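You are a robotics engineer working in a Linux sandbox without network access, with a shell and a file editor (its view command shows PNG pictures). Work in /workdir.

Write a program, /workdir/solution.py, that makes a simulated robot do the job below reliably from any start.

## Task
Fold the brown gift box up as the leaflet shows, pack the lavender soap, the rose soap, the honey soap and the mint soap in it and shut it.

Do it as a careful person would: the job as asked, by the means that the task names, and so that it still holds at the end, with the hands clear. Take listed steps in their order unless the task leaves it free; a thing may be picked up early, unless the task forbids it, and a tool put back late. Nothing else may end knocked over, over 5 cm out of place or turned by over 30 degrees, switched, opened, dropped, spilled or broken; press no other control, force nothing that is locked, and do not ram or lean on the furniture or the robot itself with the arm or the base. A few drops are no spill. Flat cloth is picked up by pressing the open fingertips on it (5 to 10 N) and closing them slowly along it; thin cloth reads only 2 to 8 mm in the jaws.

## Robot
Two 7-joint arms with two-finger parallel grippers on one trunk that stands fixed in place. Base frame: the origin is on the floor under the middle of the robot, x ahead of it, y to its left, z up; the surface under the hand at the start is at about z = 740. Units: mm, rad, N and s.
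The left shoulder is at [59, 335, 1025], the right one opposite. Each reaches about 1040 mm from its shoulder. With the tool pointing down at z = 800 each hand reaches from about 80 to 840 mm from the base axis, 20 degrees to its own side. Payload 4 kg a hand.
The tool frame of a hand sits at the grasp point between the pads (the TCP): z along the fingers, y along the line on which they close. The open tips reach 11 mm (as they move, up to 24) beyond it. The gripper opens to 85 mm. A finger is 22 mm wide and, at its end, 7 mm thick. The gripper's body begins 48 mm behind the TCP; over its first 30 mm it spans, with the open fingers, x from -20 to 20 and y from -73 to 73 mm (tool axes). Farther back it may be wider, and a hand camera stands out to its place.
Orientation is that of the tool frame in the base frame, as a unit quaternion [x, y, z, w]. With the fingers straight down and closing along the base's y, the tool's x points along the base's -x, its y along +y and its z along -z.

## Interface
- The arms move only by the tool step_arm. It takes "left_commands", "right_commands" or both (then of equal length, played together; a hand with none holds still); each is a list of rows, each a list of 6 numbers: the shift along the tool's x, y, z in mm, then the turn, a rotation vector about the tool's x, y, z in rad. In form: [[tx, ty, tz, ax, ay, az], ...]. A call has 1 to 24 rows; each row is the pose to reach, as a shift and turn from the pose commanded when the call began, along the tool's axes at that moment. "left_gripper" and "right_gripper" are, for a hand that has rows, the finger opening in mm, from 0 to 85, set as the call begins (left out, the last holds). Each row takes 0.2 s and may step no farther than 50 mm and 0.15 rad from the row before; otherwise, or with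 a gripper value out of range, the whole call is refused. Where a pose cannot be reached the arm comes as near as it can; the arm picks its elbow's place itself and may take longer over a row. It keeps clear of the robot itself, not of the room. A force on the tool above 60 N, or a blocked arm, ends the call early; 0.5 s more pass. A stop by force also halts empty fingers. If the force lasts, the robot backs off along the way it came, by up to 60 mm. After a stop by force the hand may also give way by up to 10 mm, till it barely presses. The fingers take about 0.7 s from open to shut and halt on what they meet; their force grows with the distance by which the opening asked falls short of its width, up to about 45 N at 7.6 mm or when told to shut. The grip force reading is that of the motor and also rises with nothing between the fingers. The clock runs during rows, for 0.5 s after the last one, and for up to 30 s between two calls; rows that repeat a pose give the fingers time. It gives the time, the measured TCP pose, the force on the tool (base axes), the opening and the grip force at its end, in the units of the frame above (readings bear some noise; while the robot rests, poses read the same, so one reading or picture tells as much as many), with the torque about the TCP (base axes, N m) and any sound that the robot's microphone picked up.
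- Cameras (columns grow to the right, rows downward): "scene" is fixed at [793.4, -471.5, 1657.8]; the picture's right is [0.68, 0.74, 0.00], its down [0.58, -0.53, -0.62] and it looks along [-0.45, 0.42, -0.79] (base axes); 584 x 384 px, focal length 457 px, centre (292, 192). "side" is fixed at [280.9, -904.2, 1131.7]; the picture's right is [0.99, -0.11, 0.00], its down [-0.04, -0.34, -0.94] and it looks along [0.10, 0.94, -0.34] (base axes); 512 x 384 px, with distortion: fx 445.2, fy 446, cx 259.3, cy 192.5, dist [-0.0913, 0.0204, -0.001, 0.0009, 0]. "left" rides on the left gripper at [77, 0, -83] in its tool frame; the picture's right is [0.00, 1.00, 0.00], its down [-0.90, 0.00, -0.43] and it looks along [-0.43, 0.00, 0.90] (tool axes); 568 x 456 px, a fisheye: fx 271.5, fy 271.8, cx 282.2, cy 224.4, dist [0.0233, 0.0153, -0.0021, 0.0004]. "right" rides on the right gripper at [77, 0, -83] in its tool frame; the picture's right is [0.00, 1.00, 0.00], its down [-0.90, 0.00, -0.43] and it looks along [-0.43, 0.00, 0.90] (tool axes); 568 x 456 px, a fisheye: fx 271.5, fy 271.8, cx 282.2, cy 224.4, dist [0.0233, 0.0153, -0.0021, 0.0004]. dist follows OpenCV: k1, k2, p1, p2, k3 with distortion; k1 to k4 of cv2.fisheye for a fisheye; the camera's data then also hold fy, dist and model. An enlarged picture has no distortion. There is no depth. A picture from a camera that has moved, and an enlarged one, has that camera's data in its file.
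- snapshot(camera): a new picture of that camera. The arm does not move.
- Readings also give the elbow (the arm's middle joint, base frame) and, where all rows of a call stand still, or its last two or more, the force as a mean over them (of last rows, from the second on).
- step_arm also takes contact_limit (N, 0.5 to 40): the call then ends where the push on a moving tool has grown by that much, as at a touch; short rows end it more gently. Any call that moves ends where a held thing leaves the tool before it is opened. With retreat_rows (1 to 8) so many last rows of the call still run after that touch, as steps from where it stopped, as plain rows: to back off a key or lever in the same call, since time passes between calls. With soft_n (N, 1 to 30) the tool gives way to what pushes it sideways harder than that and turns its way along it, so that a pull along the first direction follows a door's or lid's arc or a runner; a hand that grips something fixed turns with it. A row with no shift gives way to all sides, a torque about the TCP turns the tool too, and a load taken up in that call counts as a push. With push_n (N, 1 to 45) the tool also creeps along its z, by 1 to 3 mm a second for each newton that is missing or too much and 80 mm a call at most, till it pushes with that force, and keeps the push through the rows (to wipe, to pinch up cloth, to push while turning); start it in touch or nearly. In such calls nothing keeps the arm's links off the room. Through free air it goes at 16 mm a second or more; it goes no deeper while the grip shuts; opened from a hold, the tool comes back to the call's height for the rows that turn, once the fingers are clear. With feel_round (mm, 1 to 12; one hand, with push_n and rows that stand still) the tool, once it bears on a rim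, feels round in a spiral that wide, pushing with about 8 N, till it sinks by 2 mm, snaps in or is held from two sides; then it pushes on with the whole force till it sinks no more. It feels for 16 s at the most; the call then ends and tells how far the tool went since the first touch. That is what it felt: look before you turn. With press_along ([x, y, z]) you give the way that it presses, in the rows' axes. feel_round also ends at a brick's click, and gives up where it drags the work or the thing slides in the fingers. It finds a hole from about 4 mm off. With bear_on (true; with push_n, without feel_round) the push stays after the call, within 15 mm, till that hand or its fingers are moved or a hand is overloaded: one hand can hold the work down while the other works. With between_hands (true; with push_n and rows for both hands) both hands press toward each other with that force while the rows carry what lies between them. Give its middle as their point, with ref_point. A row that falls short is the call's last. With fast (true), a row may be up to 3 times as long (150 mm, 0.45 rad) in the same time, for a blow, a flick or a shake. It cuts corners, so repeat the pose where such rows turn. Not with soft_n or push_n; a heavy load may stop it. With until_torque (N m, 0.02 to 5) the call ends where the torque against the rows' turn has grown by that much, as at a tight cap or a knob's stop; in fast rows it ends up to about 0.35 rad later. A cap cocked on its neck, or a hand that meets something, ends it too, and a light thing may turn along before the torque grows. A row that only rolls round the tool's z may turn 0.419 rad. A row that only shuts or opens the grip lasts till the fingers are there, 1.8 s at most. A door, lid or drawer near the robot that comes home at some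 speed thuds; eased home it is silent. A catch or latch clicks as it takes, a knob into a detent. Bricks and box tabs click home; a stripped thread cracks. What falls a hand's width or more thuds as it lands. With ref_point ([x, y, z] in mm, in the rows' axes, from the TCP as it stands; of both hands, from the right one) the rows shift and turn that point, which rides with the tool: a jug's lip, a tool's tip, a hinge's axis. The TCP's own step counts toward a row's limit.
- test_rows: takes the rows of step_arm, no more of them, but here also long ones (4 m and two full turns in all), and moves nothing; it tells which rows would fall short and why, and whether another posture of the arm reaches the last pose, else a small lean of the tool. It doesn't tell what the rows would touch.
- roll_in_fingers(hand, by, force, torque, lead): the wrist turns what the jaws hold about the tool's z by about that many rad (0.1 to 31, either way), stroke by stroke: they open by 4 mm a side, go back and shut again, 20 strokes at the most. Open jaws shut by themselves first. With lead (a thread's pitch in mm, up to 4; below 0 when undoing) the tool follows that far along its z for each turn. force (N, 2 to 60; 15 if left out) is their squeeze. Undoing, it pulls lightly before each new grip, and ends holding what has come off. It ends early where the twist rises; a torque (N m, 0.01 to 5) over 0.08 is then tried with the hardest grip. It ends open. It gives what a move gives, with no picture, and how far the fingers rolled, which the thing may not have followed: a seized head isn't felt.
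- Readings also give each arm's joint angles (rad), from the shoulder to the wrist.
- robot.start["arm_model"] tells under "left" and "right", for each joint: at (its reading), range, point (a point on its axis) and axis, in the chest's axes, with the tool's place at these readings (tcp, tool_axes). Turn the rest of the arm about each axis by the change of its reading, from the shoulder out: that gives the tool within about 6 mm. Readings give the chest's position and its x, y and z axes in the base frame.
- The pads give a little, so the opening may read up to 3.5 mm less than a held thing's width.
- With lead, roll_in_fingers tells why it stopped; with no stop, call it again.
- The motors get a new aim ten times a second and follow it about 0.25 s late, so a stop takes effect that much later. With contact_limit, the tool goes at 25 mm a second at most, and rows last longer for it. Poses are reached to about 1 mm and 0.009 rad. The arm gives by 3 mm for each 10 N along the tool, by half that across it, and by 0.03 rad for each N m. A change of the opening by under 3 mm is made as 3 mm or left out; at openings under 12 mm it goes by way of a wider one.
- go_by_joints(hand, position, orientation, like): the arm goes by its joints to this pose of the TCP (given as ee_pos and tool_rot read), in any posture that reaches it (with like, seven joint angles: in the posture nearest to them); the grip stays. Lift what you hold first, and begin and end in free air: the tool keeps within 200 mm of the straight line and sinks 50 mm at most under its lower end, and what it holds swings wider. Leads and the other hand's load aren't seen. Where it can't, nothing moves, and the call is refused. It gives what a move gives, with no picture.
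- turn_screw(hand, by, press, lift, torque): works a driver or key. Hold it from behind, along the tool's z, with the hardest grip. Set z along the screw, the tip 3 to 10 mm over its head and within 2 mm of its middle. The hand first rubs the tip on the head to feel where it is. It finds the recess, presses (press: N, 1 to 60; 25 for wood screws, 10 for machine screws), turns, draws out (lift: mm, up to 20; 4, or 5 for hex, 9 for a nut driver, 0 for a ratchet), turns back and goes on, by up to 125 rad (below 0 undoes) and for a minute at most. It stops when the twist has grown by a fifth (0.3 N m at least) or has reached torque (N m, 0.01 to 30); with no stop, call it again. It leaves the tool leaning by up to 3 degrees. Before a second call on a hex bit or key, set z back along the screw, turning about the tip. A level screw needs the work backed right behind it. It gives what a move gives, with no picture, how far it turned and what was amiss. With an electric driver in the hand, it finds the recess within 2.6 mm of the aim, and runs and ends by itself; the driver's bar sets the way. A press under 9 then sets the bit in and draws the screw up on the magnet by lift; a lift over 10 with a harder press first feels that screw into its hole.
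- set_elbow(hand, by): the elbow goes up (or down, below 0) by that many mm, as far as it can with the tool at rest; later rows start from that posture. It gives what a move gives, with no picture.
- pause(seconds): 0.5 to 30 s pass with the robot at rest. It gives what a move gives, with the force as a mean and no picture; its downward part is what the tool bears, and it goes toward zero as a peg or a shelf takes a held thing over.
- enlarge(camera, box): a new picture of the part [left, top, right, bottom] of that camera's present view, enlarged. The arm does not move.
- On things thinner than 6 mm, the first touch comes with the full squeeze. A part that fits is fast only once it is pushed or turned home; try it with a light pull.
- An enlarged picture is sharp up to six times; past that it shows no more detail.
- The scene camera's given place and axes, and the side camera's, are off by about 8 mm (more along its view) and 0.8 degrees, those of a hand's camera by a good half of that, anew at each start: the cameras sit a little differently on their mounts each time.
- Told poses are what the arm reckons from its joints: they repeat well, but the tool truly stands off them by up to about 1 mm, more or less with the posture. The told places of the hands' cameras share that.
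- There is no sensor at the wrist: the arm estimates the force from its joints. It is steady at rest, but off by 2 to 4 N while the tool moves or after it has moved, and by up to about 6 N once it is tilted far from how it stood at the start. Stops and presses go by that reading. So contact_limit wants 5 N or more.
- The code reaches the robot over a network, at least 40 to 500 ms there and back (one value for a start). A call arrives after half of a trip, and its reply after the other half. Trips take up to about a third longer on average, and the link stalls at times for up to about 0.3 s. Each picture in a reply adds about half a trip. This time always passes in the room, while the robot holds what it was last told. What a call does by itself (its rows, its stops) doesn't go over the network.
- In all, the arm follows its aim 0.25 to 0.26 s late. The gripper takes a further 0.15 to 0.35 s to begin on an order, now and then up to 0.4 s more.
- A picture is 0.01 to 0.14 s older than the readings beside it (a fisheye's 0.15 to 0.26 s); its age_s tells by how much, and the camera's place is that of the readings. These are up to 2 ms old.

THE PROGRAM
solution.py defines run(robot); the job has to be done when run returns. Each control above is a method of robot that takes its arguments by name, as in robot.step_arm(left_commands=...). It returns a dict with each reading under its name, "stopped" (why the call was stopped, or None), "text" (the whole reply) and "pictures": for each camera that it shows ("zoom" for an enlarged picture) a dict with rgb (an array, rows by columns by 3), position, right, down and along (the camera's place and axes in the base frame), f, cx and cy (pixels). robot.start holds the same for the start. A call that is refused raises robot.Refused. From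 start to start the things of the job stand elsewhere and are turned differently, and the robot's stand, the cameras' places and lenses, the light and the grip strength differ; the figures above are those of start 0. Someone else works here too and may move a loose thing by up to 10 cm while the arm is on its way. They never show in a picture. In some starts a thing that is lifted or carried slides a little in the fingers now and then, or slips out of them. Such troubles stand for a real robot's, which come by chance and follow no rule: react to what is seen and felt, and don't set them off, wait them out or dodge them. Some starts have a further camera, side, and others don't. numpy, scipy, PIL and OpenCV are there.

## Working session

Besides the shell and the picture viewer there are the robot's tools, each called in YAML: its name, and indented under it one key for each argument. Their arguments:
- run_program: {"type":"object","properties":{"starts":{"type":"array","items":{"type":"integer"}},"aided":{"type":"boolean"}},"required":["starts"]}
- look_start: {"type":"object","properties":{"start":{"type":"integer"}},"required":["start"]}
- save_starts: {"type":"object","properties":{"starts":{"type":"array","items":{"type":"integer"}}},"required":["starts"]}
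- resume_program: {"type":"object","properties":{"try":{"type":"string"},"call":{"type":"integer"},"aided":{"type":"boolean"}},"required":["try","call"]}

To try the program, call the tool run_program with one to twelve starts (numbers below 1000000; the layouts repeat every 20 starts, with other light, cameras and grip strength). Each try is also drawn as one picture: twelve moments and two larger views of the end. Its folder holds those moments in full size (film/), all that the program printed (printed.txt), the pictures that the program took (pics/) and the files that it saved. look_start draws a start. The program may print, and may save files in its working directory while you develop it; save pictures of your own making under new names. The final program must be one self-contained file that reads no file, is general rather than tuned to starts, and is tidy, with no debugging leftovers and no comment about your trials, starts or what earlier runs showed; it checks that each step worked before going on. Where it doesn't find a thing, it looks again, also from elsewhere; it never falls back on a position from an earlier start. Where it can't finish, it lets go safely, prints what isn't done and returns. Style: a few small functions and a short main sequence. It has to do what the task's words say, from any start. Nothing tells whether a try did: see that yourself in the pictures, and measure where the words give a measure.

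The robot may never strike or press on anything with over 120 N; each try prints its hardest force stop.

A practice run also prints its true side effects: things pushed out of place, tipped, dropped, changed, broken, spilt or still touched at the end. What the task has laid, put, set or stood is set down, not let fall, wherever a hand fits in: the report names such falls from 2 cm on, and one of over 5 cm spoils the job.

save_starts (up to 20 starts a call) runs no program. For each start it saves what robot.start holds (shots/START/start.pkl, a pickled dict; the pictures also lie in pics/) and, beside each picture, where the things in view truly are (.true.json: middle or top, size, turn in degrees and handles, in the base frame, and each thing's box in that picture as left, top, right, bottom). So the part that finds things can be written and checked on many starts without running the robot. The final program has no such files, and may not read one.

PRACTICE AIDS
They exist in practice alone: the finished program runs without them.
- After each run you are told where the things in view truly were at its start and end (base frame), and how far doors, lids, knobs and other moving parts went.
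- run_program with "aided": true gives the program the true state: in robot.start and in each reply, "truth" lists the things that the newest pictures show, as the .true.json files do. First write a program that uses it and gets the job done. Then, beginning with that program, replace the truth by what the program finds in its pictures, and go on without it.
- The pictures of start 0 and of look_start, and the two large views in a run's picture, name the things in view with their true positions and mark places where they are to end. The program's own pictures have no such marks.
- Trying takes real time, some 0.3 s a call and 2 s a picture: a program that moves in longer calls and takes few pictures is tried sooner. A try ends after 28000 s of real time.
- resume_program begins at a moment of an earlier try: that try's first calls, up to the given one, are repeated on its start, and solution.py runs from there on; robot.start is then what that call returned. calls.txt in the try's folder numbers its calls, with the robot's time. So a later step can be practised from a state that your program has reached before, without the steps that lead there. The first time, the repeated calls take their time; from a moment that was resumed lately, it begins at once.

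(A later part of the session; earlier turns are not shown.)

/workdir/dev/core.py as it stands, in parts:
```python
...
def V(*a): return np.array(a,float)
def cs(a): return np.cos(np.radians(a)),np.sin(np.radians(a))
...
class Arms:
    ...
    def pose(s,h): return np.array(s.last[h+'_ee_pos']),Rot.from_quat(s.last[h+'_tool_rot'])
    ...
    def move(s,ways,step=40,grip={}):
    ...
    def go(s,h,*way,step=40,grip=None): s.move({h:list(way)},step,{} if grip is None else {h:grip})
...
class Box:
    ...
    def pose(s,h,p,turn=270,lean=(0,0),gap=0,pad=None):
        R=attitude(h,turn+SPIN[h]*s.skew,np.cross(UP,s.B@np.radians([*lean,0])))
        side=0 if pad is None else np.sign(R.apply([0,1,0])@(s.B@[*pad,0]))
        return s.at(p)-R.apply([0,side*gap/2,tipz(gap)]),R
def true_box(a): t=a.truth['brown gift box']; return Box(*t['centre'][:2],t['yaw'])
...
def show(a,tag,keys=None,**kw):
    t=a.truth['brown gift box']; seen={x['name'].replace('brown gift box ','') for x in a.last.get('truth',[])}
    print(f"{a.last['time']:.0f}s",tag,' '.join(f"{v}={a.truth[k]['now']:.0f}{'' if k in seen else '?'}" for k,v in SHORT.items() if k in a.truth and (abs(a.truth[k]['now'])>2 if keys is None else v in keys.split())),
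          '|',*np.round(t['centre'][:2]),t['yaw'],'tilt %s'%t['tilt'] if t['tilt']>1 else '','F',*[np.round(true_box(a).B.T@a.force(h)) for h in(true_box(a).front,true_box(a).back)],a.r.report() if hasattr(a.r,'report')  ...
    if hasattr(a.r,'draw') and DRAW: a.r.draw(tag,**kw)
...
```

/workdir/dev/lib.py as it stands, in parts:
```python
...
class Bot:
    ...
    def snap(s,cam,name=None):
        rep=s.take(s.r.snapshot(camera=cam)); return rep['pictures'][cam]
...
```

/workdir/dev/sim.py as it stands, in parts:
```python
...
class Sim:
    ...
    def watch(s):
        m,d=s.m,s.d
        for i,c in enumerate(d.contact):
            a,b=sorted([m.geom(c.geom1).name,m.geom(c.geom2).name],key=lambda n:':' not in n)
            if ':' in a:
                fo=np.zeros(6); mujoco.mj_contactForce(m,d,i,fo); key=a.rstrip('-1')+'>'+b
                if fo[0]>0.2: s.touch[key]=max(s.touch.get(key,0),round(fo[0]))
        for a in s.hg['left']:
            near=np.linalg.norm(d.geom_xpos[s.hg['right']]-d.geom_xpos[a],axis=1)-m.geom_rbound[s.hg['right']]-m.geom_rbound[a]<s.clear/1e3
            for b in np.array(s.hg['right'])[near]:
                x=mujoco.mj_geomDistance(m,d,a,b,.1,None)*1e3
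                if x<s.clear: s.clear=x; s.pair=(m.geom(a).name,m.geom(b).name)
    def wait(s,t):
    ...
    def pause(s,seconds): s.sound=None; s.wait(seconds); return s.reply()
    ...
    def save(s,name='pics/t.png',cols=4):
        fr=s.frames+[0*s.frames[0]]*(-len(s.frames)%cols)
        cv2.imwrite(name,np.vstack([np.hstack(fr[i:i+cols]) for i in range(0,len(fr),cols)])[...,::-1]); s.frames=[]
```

View /workdir/pics/t.png

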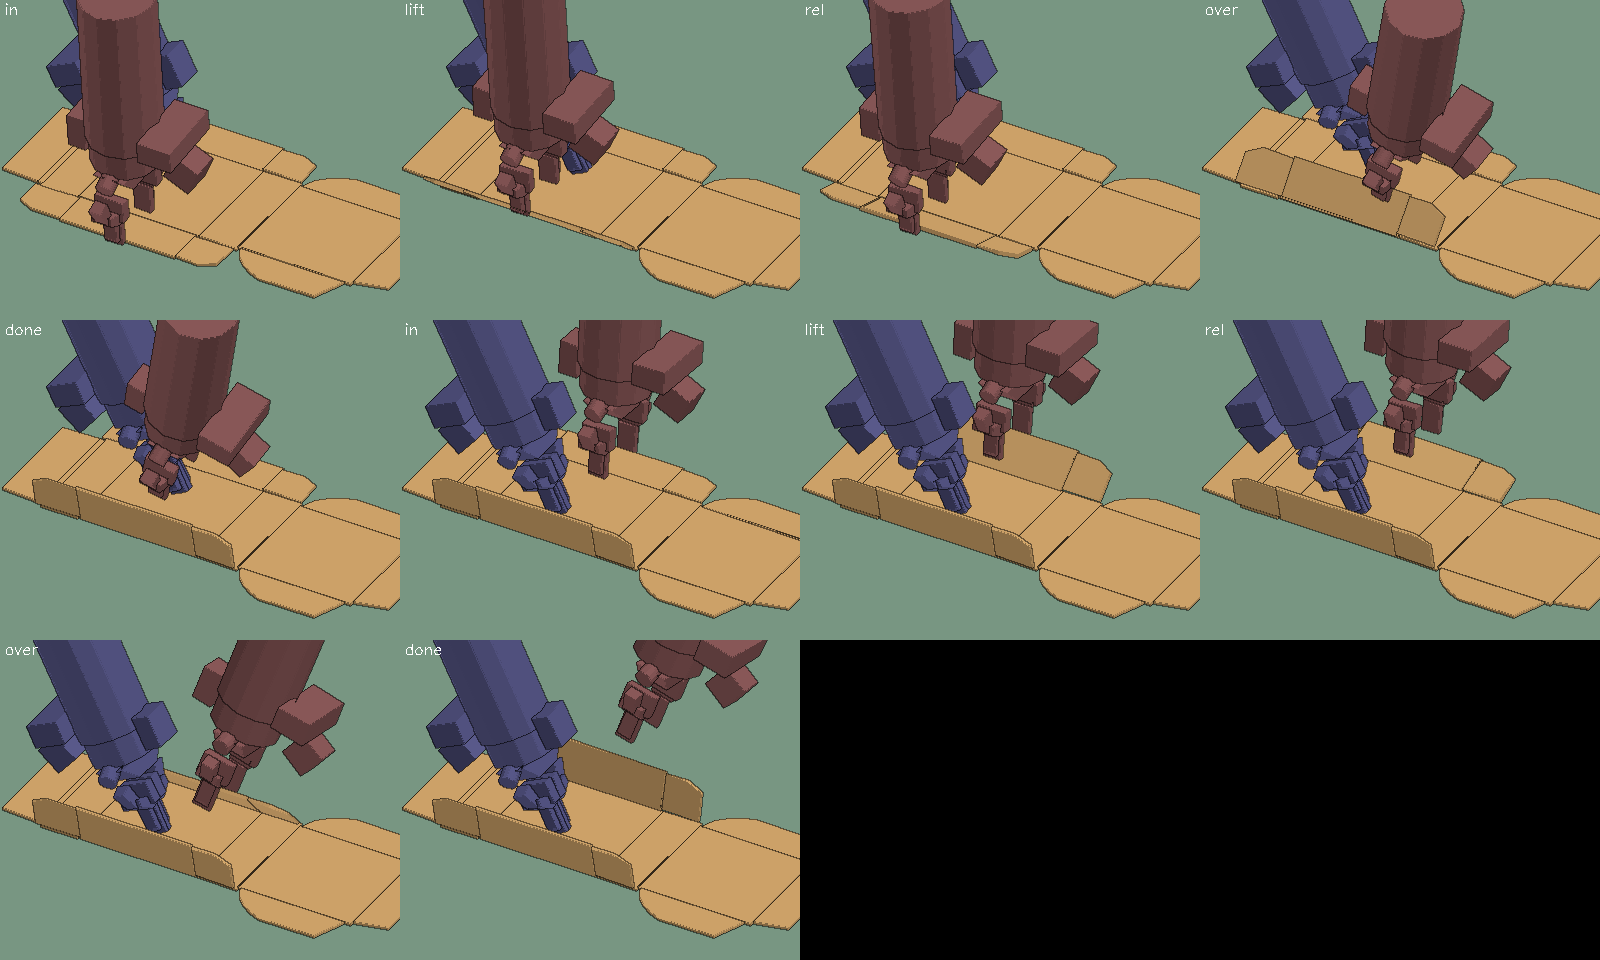

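```bash
cd /workdir; sed -i 's/if x<s.clear: s.clear=x/if x<s.clear and x!=0: s.clear=x/' dev/sim.py
cat >> dev/sim.py <<'EOF'
def snapshot(s,a):
    import copy
    return copy.deepcopy({k:v for k,v in s.__dict__.items() if k not in('m','frames')}),copy.deepcopy({k:v for k,v in a.__dict__.items() if k!='r'})
def restore(s,a,snap):
    import copy
    s.__dict__.update(copy.deepcopy(snap[0])); a.__dict__.update(copy.deepcopy(snap[1]))
EOF
cat > dev/steps.py <<'EOF'
def rise(a,h,z=110):
    p,R=a.cmd[h]; return V(p[0],p[1],max(p[2],740+z)),R
def park(a,b,h,y,turn=270,z=130):
    a.go(h,rise(a,h),b.pose(h,(0,y,z),turn))
def hold(a,b,h,xy,lean,press=10,turn=270):
    a.go(h,rise(a,h),b.pose(h,(*xy,90),turn,lean),grip=0); a.go(h,b.pose(h,(*xy,12),turn,lean)); a.go(h,b.pose(h,(*xy,4-press),turn,lean),step=5)
def plane(b,h,hinge,out,turn,gap,pad=1):
    """poses in the upright plane across a crease: u outward from the crease, z up, v along it"""
    out=V(*out); along=np.abs(out[::-1])
    return lambda u,z,lean=0,v=0,sway=0,gap=gap: b.pose(h,(*(V(*hinge)+u*out+v*along),z),turn,lean*out+sway*along,gap,pad*out)
def pry(a,h,at,L,top=40,bite=17,lean=10):
    a.go(h,rise(a,h),at(L+9,90,lean),grip=GAP); a.go(h,at(L+9,12,lean))
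    a.go(h,at(L+9,0,lean),at(L-bite,0,lean),at(L-bite,0,lean),step=4)
    a.go(h,*[at(L*cs(t)[0]-bite,L*cs(t)[1]-1,lean) for t in np.linspace(0,top,5)[1:]],step=4); show(a,'lift')
    a.go(h,at(L+9,L*.45,lean),step=8)
GAP=40
def crease(a,h,at,L,peak,v=0,sway=0,wait=8):
    k=dict(lean=15,v=v,sway=sway); r=L-10
    def arc(t):
        c,n=cs(t)
        return at(L*c,L*n-9,**k) if t<75 else at(r*c+1.5*n,3.5+r*n-1.5*c,**k)
    a.go(h,at(L+12,30,**k),at(L+8,6,**k),step=15)
    a.go(h,*[arc(t) for t in[20,30,45,60,*range(80,peak-5,15),peak]],step=8); show(a,'over')
    a.pause(wait)
    a.go(h,*[arc(t) for t in range(peak-20,95,-20)],at(22,L-7,**k),at(28,100,**k),step=15); show(a,'done')
def sides(a):
    b=true_box(a); park(a,b,b.back,150); hold(a,b,b.front,(0,-12),(0,-26),12)
    for s in(1,-1):
        b=true_box(a); at=plane(b,b.back,(s*76.5,0),(s,0),270,GAP)
        a.go(b.back,rise(a,b.back),at(60,110,10,60))
        pry(a,b.back,at,51.5)
        b=true_box(a); at=plane(b,b.back,(s*76.5,0),(s,0),270,GAP)
        crease(a,b.back,at,51.5,137,45,15)
        a.go(b.back,at(0,120,0,90))
def ear(a,s,e):
    b=true_box(a); h=b.back if e>0 else b.front
    at=lambda x,y,z,gap: b.pose(h,(s*x,e*y,z),270,(0,e*5),gap,(-s,0))
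    a.go(h,rise(a,h),at(118,112,90,0),grip=0)
    a.go(h,at(118,112,18,0),at(95,112,18,0),step=20)
    a.go(h,*[at(60,112,20,70)]*4,grip=70)
    a.go(h,at(47,102,20,70),at(44,88,20,70),at(48,62,20,70),step=10); show(a,'swept',el=60)
    a.go(h,*[at(70,62,18,9)]*6,grip=9); show(a,'pinch',el=60)
    a.go(h,*[at(60,62,20,40)]*3,at(60,62,90,40),grip=40); show(a,'ear',el=60)
    a.go(h,at(60,120,100,40))
def ears(a):
    b=true_box(a)
    for s in(-1,1): ear(a,s,1)
    park(a,b,b.front,-170); hold(a,b,b.back,(0,25),(0,20),10)
    for s in(-1,1): ear(a,s,-1)
def front(a):
    b=true_box(a); h=b.front
    at=plane(b,h,(0,-81.6),(0,-1),180,GAP); L=107
    pry(a,h,at,L,20,10); show(a,'rel',az=0,el=15,at=(0,-60,60),scale=1.3)
    a.go(h,at(L+9,5,15),step=10)
    for t in (20,40,60,80,95):
        a.go(h,at((L-4)*cs(t)[0],(L-4)*cs(t)[1]-9,15),step=10); show(a,f'up{t}',az=0,el=15,at=(0,-60,60),scale=1.3)
    a.go(h,at(70,85,15),at(80,130,15),step=20); show(a,'rel',az=0,el=15,at=(0,-60,60),scale=1.3)
EOF
cat > dev/t1.py <<'EOF'
import time,pickle
from sim import *
exec(open('dev/core.py').read()); exec(open('dev/steps.py').read())
t=time.time(); r=Sim(); a=Arms(r); b=true_box(a)
a.move({b.front:[b.pose(b.front,(0,-120,200))],b.back:[b.pose(b.back,(0,160,200))]})
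DRAW=False; sides(a); pickle.dump(snapshot(r,a),open('dev/s1.pkl','wb'))
DRAW=True; ears(a); pickle.dump(snapshot(r,a),open('dev/s2.pkl','wb')); r.frames=r.frames[:3]+r.frames[-1:]
front(a); r.save(); print(time.time()-t)
EOF
python3 dev/t1.py
```

```text
23s lift Rs=41 | 524.0 71.0 173.4  F [-4.  0. 46.] [16.  1.  9.] touch {'left:pad>base': 23, 'right:pad>table': 8, 'right:pad>right side': 18} clear 26 ('left:block', 'right:knuckle-1')
31s over Rs=130 Rfe=-4 | 523.0 71.0 173.4  F [-3.  0. 46.] [6. 0. 8.] touch {'left:pad>base': 23, 'right:pad>right side': 18} clear 26 ('left:block', 'right:knuckle-1')
41s done Rs=77 | 524.0 71.0 173.5  F [-3.  0. 46.] [-0.  0. -0.] touch {'left:pad>base': 23, 'right:pad>right side': 10} clear 35 
52s lift Rs=77 Ls=40 | 519.0 71.0 173.1  F [ 3.  0. 46.] [-15.   1.   8.] touch {'left:pad>base': 23, 'right:pad>table': 8, 'right:pad>left side': 19} clear 27 ('left:body', 'right:coup1')
59s over Rs=77 Ls=130 Lfe=-4 | 519.0 71.0 173.0  F [ 3.  0. 46.] [-6.  0.  8.] touch {'left:pad>base': 24, 'right:pad>left side': 17} clear 27 ('left:body', 'right:coup1')
70s done Rs=77 Ls=77 | 519.0 71.0 172.9  F [ 2.  0. 46.] [ 0.  0. -0.] touch {'left:pad>base': 22, 'right:pad>left side': 10} clear 36 
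77s swept Rs=77 Ls=78 Lbe=131 | 519.0 72.0 173.0  F [ 2.  0. 46.] [0. 2. 0.] touch {'left:pad>base': 23, 'right:back>left back ear': 3, 'right:pad>left back ear': 3} clear 47 
79s pinch Rs=77 Ls=90 Lbe=167 | 519.0 72.0 173.0  F [ 2.  0. 46.] [1. 0. 1.] touch {'left:pad>base': 16, 'right:pad>left back ear': 3, 'right:pad>left side': 2} clear 39 
81s ear Rs=77 Ls=77 Lbe=93 | 519.0 72.0 173.0  F [ 2.  0. 46.] [ 0.  0. -0.] touch {'left:pad>base': 13, 'right:pad>left side': 1, 'right:pad>left back ear': 2} clear 39 
89s swept Rs=76 Ls=77 Rbe=131 Lbe=92 | 519.0 72.0 173.1  F [ 2.  0. 46.] [-1.  1.  0.] touch {'left:pad>base': 16, 'right:back>right back ear': 4, 'right:pad>right back ear': 3} clear 47 
90s pinch Rs=89 Ls=77 Rbe=168 Lbe=92 | 519.0 72.0 173.1  F [ 2.  0. 46.] [-1.  0.  0.] touch {'left:pad>base': 12, 'right:pad>right back ear': 4, 'right:pad>right side': 3} clear 39 
92s ear Rs=77 Ls=77 Rbe=93 Lbe=92 | 519.0 72.0 173.1  F [ 1.  0. 46.] [-0.  0. -0.] touch {'left:pad>base': 15, 'right:pad>right side': 2, 'right:pad>right back ear': 3} clear 39 
106s swept Rs=77 Ls=78 Lfe=131 Rbe=93 Lbe=92 | 519.0 72.0 173.0  F [ 0. -2.  0.] [ 0. -0. 37.] touch {'left:pad>base': 16, 'right:pad>base': 13, 'left:back>left front ear': 4, 'left:pad>left front ear': 2} clear 47 
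107s pinch Rs=77 Ls=89 Lfe=168 Rbe=93 Lbe=92 | 519.0 72.0 173.0  F [ 1. -0.  0.] [ 0. -0. 37.] touch {'right:pad>base': 13, 'left:pad>left front ear': 4, 'left:pad>left side': 1} clear 39 
109s ear Rs=77 Ls=78 Lfe=93 Rbe=93 Lbe=92 | 519.0 72.0 173.0  F [ 0. -0. -0.] [ 0. -0. 37.] touch {'right:pad>base': 10, 'left:pad>left side': 1, 'left:pad>left front ear': 3} clear 39 
117s swept Rs=78 Ls=78 Rfe=131 Lfe=93 Rbe=93 Lbe=92 | 519.0 72.0 172.9  F [-1. -1.  0.] [ 0. -0. 37.] touch {'right:pad>base': 13, 'left:back>right front ear': 4, 'left:pad>right front ear': 3} clear 47 
119s pinch Rs=89 Ls=78 Rfe=168 Lfe=93 Rbe=93 Lbe=92 | 519.0 72.0 172.9  F [-1. -0.  0.] [ 0. -0. 37.] touch {'right:pad>base': 13, 'left:pad>right front ear': 2, 'left:pad>right side': 2} clear 38 
120s ear Rs=78 Ls=78 Rfe=93 Lfe=93 Rbe=93 Lbe=92 | 519.0 72.0 172.9  F [-0. -0. -0.] [ 0. -0. 37.] touch {'right:pad>base': 10, 'left:pad>right side': 1, 'left:pad>right front ear': 2} clear 38 
131s lift Rs=78 Ls=78 Rfe=93 Lfe=93 Rbe=93 Lbe=92 fw=10 top=10 in=9 | 519.0 70.0 172.8  F [  0. -10.   2.] [ 0.  1. 37.] touch {'right:pad>base': 12, 'left:pad>table': 8, 'left:pad>inner wall': 8} clear 54 
132s rel Rs=78 Ls=78 Rfe=93 Lfe=93 Rbe=93 Lbe=92 | 519.0 71.0 172.8  F [-0.  0. -0.] [ 0.  1. 37.] touch {'right:pad>base': 10, 'left:pad>inner wall': 5} clear 99 
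135s up20 Rs=78 Ls=78 Rfe=93 Lfe=93 Rbe=93 Lbe=92 | 519.0 71.0 172.8  F [ 0. -0. -0.] [ 0.  1. 37.] touch {'right:pad>base': 12} clear 99 
137s up40 Rs=78 Ls=78 Rfe=93 Lfe=93 Rbe=93 Lbe=92 | 519.0 71.0 172.8  F [ 0. -0. -0.] [ 0.  1. 37.] touch {'right:pad>base': 12} clear 99 
138s up60 Rs=78 Ls=78 Rfe=93 Lfe=93 Rbe=93 Lbe=92 | 519.0 71.0 172.8  F [ 0. -0. -0.] [ 0.  1. 37.] touch {'right:pad>base': 10} clear 77 
139s up80 Rs=78 Ls=78 Rfe=93 Lfe=93 Rbe=93 Lbe=92 | 519.0 71.0 172.8  F [ 0. -0. -0.] [ 0.  1. 37.] touch {'right:pad>base': 10} clear 48 
141s up95 Rs=78 Ls=78 Rfe=93 Lfe=93 Rbe=93 Lbe=92 | 519.0 71.0 172.8  F [ 0. -0. -0.] [ 0.  1. 37.] touch {'right:pad>base': 10} clear 23 ('left:fol1', 'right:block')
143s rel Rs=78 Ls=78 Rfe=93 Lfe=93 Rbe=93 Lbe=92 | 519.0 71.0 172.7  F [-0.  0. -0.] [ 0.  0. 37.] touch {'right:pad>base': 10} clear 23 ('left:coup1', 'right:block')
31.50939178466797
```

View /workdir/pics/t.png

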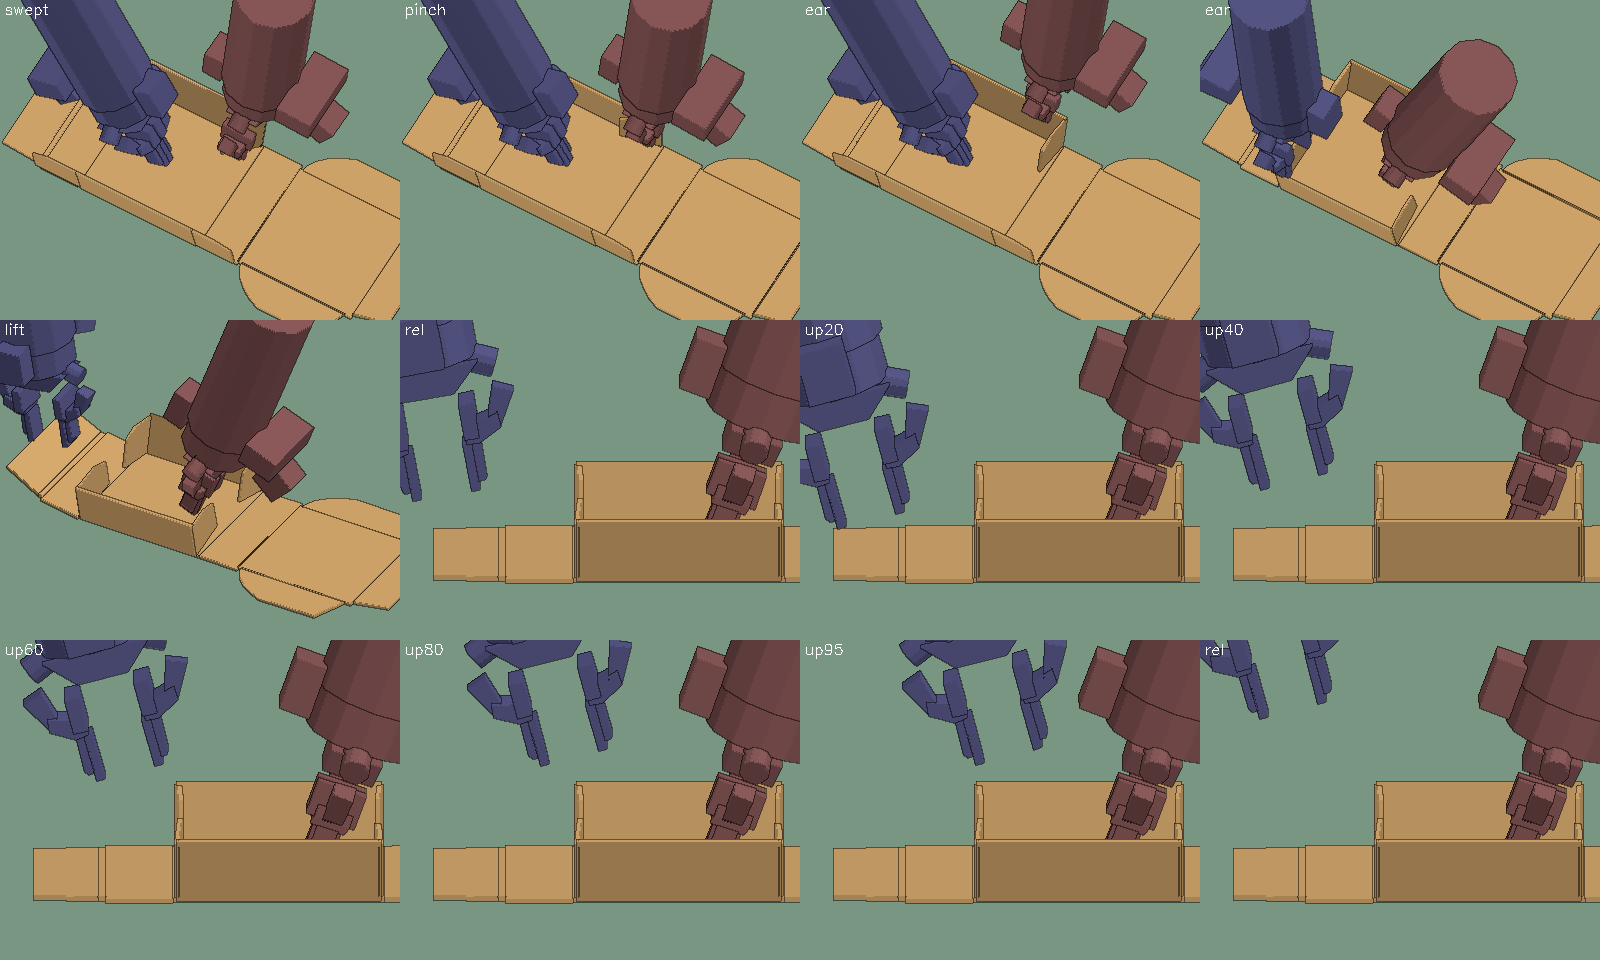

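```bash
cd /workdir; ls -la . dev runs | head -100
```

```text
.:
total 40
drwxr-xr-x  7 agent agent 4096 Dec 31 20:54 .
drwxr-xr-x 22 root  root  4096 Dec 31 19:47 ..
drwxr-xr-x  2 agent agent 4096 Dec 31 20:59 dev
drwxr-xr-x  2 agent agent 4096 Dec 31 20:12 pics
drwxr-xr-x 14 agent agent 4096 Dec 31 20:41 runs
drwxr-xr-x 22 agent agent 4096 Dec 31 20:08 shots
-rw-r--r--  1 agent agent 4636 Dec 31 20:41 solution.py
drwxr-xr-x  3 agent agent 4096 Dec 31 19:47 start0

dev:
total 992
drwxr-xr-x 2 agent agent   4096 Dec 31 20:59 .
drwxr-xr-x 7 agent agent   4096 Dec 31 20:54 ..
-rw-r--r-- 1 agent agent   4299 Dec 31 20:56 core.py
-rw-r--r-- 1 agent agent    743 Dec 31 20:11 e1.py
-rw-r--r-- 1 agent agent   1697 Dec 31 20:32 e2.py
-rw-r--r-- 1 agent agent   1152 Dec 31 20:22 e3.py
-rw-r--r-- 1 agent agent   1139 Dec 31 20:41 e4.py
-rw-r--r-- 1 agent agent    975 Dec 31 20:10 geom.py
-rw-r--r-- 1 agent agent   3497 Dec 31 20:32 lib.py
-rw-r--r-- 1 agent agent    997 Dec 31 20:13 rect.py
-rw-r--r-- 1 agent agent 464327 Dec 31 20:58 s1.pkl
-rw-r--r-- 1 agent agent 472175 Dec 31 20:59 s2.pkl
-rw-r--r-- 1 agent agent  13083 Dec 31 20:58 sim.py
-rw-r--r-- 1 agent agent   3003 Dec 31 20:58 steps.py
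-rw-r--r-- 1 agent agent    461 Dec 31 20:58 t1.py
-rw-r--r-- 1 agent agent    405 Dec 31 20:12 tile.py

runs:
total 56
drwxr-xr-x 14 agent agent 4096 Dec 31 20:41 .
drwxr-xr-x  7 agent agent 4096 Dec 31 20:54 ..
drwxr-xr-x  4 agent agent 4096 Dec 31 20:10 002_start17
drwxr-xr-x  4 agent agent 4096 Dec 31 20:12 003_start0
drwxr-xr-x  4 agent agent 4096 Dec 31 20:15 004_start0
drwxr-xr-x  4 agent agent 4096 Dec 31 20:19 005_start0
drwxr-xr-x  4 agent agent 4096 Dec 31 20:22 006_start0
drwxr-xr-x  4 agent agent 4096 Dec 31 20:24 007_start0
drwxr-xr-x  4 agent agent 4096 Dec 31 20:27 008_start0
drwxr-xr-x  4 agent agent 4096 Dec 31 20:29 009_start0
drwxr-xr-x  4 agent agent 4096 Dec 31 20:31 010_start0
drwxr-xr-x  4 agent agent 4096 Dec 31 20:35 011_start0
drwxr-xr-x  4 agent agent 4096 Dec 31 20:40 012_start0
drwxr-xr-x  4 agent agent 4096 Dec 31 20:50 013_start0
```

```bash
cd /workdir; cat dev/core.py; cat dev/steps.py
```

```text
import numpy as np
from scipy.spatial.transform import Rotation as Rot
np.set_printoptions(precision=1, suppress=True, linewidth=200)
UP=np.array([0.,0,1]); DOWN=Rot.from_quat([0,1,0,0]); SPIN={'left':1,'right':-1}
def V(*a): return np.array(a,float)
def cs(a): return np.cos(np.radians(a)),np.sin(np.radians(a))
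def tipz(g): return -33+np.sqrt(57.5**2-(g/2-5.5)**2)
def attitude(hand,turn,tilt): return Rot.from_rotvec(tilt)*Rot.from_euler('z',SPIN[hand]*turn,degrees=True)*DOWN
def split(hand,R):
    z=R.apply(UP); ax=np.cross(-UP,z); n=np.linalg.norm(ax)
    tilt=ax/n*np.arctan2(n,-z[2]) if n>1e-9 else np.zeros(3)
    x=(Rot.from_rotvec(-tilt)*R).apply([1,0,0])
    return (SPIN[hand]*np.degrees(np.arctan2(-x[1],-x[0]))+40)%360-40,tilt
class Arms:
    def __init__(s,robot):
        s.r=robot; s.truth={}; s.take(robot.start); s.cmd={h:s.pose(h) for h in SPIN}; s.heard=''
    def take(s,rep):
        if 'left_ee_pos' in rep: s.last=rep
        for t in rep.get('truth') or []: s.truth[t['name'].replace('brown gift box ','')]=t
        return rep
    def pose(s,h): return np.array(s.last[h+'_ee_pos']),Rot.from_quat(s.last[h+'_tool_rot'])
    def force(s,h): return np.array(s.last[h+'_ft_force'])
    def dense(s,h,way,step):
        out=[]; p0,R0=s.cmd[h]
        for p,R in way:
            (a0,t0),(a1,t1)=split(h,R0),split(h,R)
            n=int(max(np.linalg.norm(p-p0)/step,(np.radians(abs(a1-a0))+np.linalg.norm(t1-t0))/0.14)-1e-6)+1
            out+=[(p0+(p-p0)*u,attitude(h,a0+(a1-a0)*u,t0+(t1-t0)*u)) for u in np.arange(1,n+1)/n]
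            p0,R0=p,R
        return out
    def move(s,ways,step=40,grip={}):
        ways={h:s.dense(h,w,step) for h,w in ways.items()}; n=max(map(len,ways.values()))
        for w in ways.values(): w+=[w[-1]]*(n-len(w))
        for i in range(0,n,24):
            a={h+'_gripper':float(g) for h,g in grip.items() if i==0}
            for h,w in ways.items():
                p0,R0=s.cmd[h]; a[h+'_commands']=[np.r_[R0.inv().apply(p-p0),(R0.inv()*R).as_rotvec()].tolist() for p,R in w[i:i+24]]
            rep=s.take(s.r.step_arm(**a))
            extra=[l for l in rep['text'].split('\n') if l and not l.startswith(('time','left_','right_','chest','left joints','right joints'))]
            if extra: print('   NOTE',extra)
            for h,w in ways.items(): s.cmd[h]=s.pose(h) if rep['stopped'] or 'short' in ' '.join(extra) else w[i:i+24][-1]
            if rep['stopped']: break
    def go(s,h,*way,step=40,grip=None): s.move({h:list(way)},step,{} if grip is None else {h:grip})
    def pause(s,t): s.take(s.r.pause(seconds=t))
class Box:
    def __init__(s,x,y,yaw):
        c,n=cs(yaw); ey=V(-n,c,0); ex=V(c,n,0); s.flip=ex[0]>0
        s.o=V(x,y,740); s.B=np.column_stack([-ex if s.flip else ex,ey,UP]); s.skew=np.degrees(np.arctan2(-s.B[1,0],-s.B[0,0]))
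        s.front,s.back=('right','left') if s.flip else ('left','right')
    def at(s,p): return s.o+s.B@np.asarray(p,float)
    def local(s,p): return s.B.T@(p-s.o)
    def pose(s,h,p,turn=270,lean=(0,0),gap=0,pad=None):
        R=attitude(h,turn+SPIN[h]*s.skew,np.cross(UP,s.B@np.radians([*lean,0])))
        side=0 if pad is None else np.sign(R.apply([0,1,0])@(s.B@[*pad,0]))
        return s.at(p)-R.apply([0,side*gap/2,tipz(gap)]),R
def true_box(a): t=a.truth['brown gift box']; return Box(*t['centre'][:2],t['yaw'])
SHORT={'right side':'Rs','left side':'Ls','right front ear':'Rfe','left front ear':'Lfe','right back ear':'Rbe','left back ear':'Lbe','front wall':'fw','wall top':'top','inner wall':'in','back wall':'bw','lid':'lid','right lid wing':'Rw','left lid wing':'Lw','lid flap':'flap'}
def show(a,tag,keys=None,**kw):
    t=a.truth['brown gift box']; seen={x['name'].replace('brown gift box ','') for x in a.last.get('truth',[])}
    print(f"{a.last['time']:.0f}s",tag,' '.join(f"{v}={a.truth[k]['now']:.0f}{'' if k in seen else '?'}" for k,v in SHORT.items() if k in a.truth and (abs(a.truth[k]['now'])>2 if keys is None else v in keys.split())),
          '|',*np.round(t['centre'][:2]),t['yaw'],'tilt %s'%t['tilt'] if t['tilt']>1 else '','F',*[np.round(true_box(a).B.T@a.force(h)) for h in(true_box(a).front,true_box(a).back)],a.r.report() if hasattr(a.r,'report') and VERB else '',flush=True)
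    if hasattr(a.r,'draw') and DRAW: a.r.draw(tag,**kw)
VERB=DRAW=True
def rise(a,h,z=110):
    p,R=a.cmd[h]; return V(p[0],p[1],max(p[2],740+z)),R
def park(a,b,h,y,turn=270,z=130):
    a.go(h,rise(a,h),b.pose(h,(0,y,z),turn))
def hold(a,b,h,xy,lean,press=10,turn=270):
    a.go(h,rise(a,h),b.pose(h,(*xy,90),turn,lean),grip=0); a.go(h,b.pose(h,(*xy,12),turn,lean)); a.go(h,b.pose(h,(*xy,4-press),turn,lean),step=5)
def plane(b,h,hinge,out,turn,gap,pad=1):
    """poses in the upright plane across a crease: u outward from the crease, z up, v along it"""
    out=V(*out); along=np.abs(out[::-1])
    return lambda u,z,lean=0,v=0,sway=0,gap=gap: b.pose(h,(*(V(*hinge)+u*out+v*along),z),turn,lean*out+sway*along,gap,pad*out)
def pry(a,h,at,L,top=40,bite=17,lean=10):
    a.go(h,rise(a,h),at(L+9,90,lean),grip=GAP); a.go(h,at(L+9,12,lean))
    a.go(h,at(L+9,0,lean),at(L-bite,0,lean),at(L-bite,0,lean),step=4)
    a.go(h,*[at(L*cs(t)[0]-bite,L*cs(t)[1]-1,lean) for t in np.linspace(0,top,5)[1:]],step=4); show(a,'lift')
    a.go(h,at(L+9,L*.45,lean),step=8)
GAP=40
def crease(a,h,at,L,peak,v=0,sway=0,wait=8):
    k=dict(lean=15,v=v,sway=sway); r=L-10
    def arc(t):
        c,n=cs(t)
        return at(L*c,L*n-9,**k) if t<75 else at(r*c+1.5*n,3.5+r*n-1.5*c,**k)
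    a.go(h,at(L+12,30,**k),at(L+8,6,**k),step=15)
    a.go(h,*[arc(t) for t in[20,30,45,60,*range(80,peak-5,15),peak]],step=8); show(a,'over')
    a.pause(wait)
    a.go(h,*[arc(t) for t in range(peak-20,95,-20)],at(22,L-7,**k),at(28,100,**k),step=15); show(a,'done')
def sides(a):
    b=true_box(a); park(a,b,b.back,150); hold(a,b,b.front,(0,-12),(0,-26),12)
    for s in(1,-1):
        b=true_box(a); at=plane(b,b.back,(s*76.5,0),(s,0),270,GAP)
        a.go(b.back,rise(a,b.back),at(60,110,10,60))
        pry(a,b.back,at,51.5)
        b=true_box(a); at=plane(b,b.back,(s*76.5,0),(s,0),270,GAP)
        crease(a,b.back,at,51.5,137,45,15)
        a.go(b.back,at(0,120,0,90))
def ear(a,s,e):
    b=true_box(a); h=b.back if e>0 else b.front
    at=lambda x,y,z,gap: b.pose(h,(s*x,e*y,z),270,(0,e*5),gap,(-s,0))
    a.go(h,rise(a,h),at(118,112,90,0),grip=0)
    a.go(h,at(118,112,18,0),at(95,112,18,0),step=20)
    a.go(h,*[at(60,112,20,70)]*4,grip=70)
    a.go(h,at(47,102,20,70),at(44,88,20,70),at(48,62,20,70),step=10); show(a,'swept',el=60)
    a.go(h,*[at(70,62,18,9)]*6,grip=9); show(a,'pinch',el=60)
    a.go(h,*[at(60,62,20,40)]*3,at(60,62,90,40),grip=40); show(a,'ear',el=60)
    a.go(h,at(60,120,100,40))
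def ears(a):
    b=true_box(a)
    for s in(-1,1): ear(a,s,1)
    park(a,b,b.front,-170); hold(a,b,b.back,(0,25),(0,20),10)
    for s in(-1,1): ear(a,s,-1)
def front(a):
    b=true_box(a); h=b.front
    at=plane(b,h,(0,-81.6),(0,-1),180,GAP); L=107
    pry(a,h,at,L,20,10); show(a,'rel',az=0,el=15,at=(0,-60,60),scale=1.3)
    a.go(h,at(L+9,5,15),step=10)
    for t in (20,40,60,80,95):
        a.go(h,at((L-4)*cs(t)[0],(L-4)*cs(t)[1]-9,15),step=10); show(a,f'up{t}',az=0,el=15,at=(0,-60,60),scale=1.3)
    a.go(h,at(70,85,15),at(80,130,15),step=20); show(a,'rel',az=0,el=15,at=(0,-60,60),scale=1.3)
```

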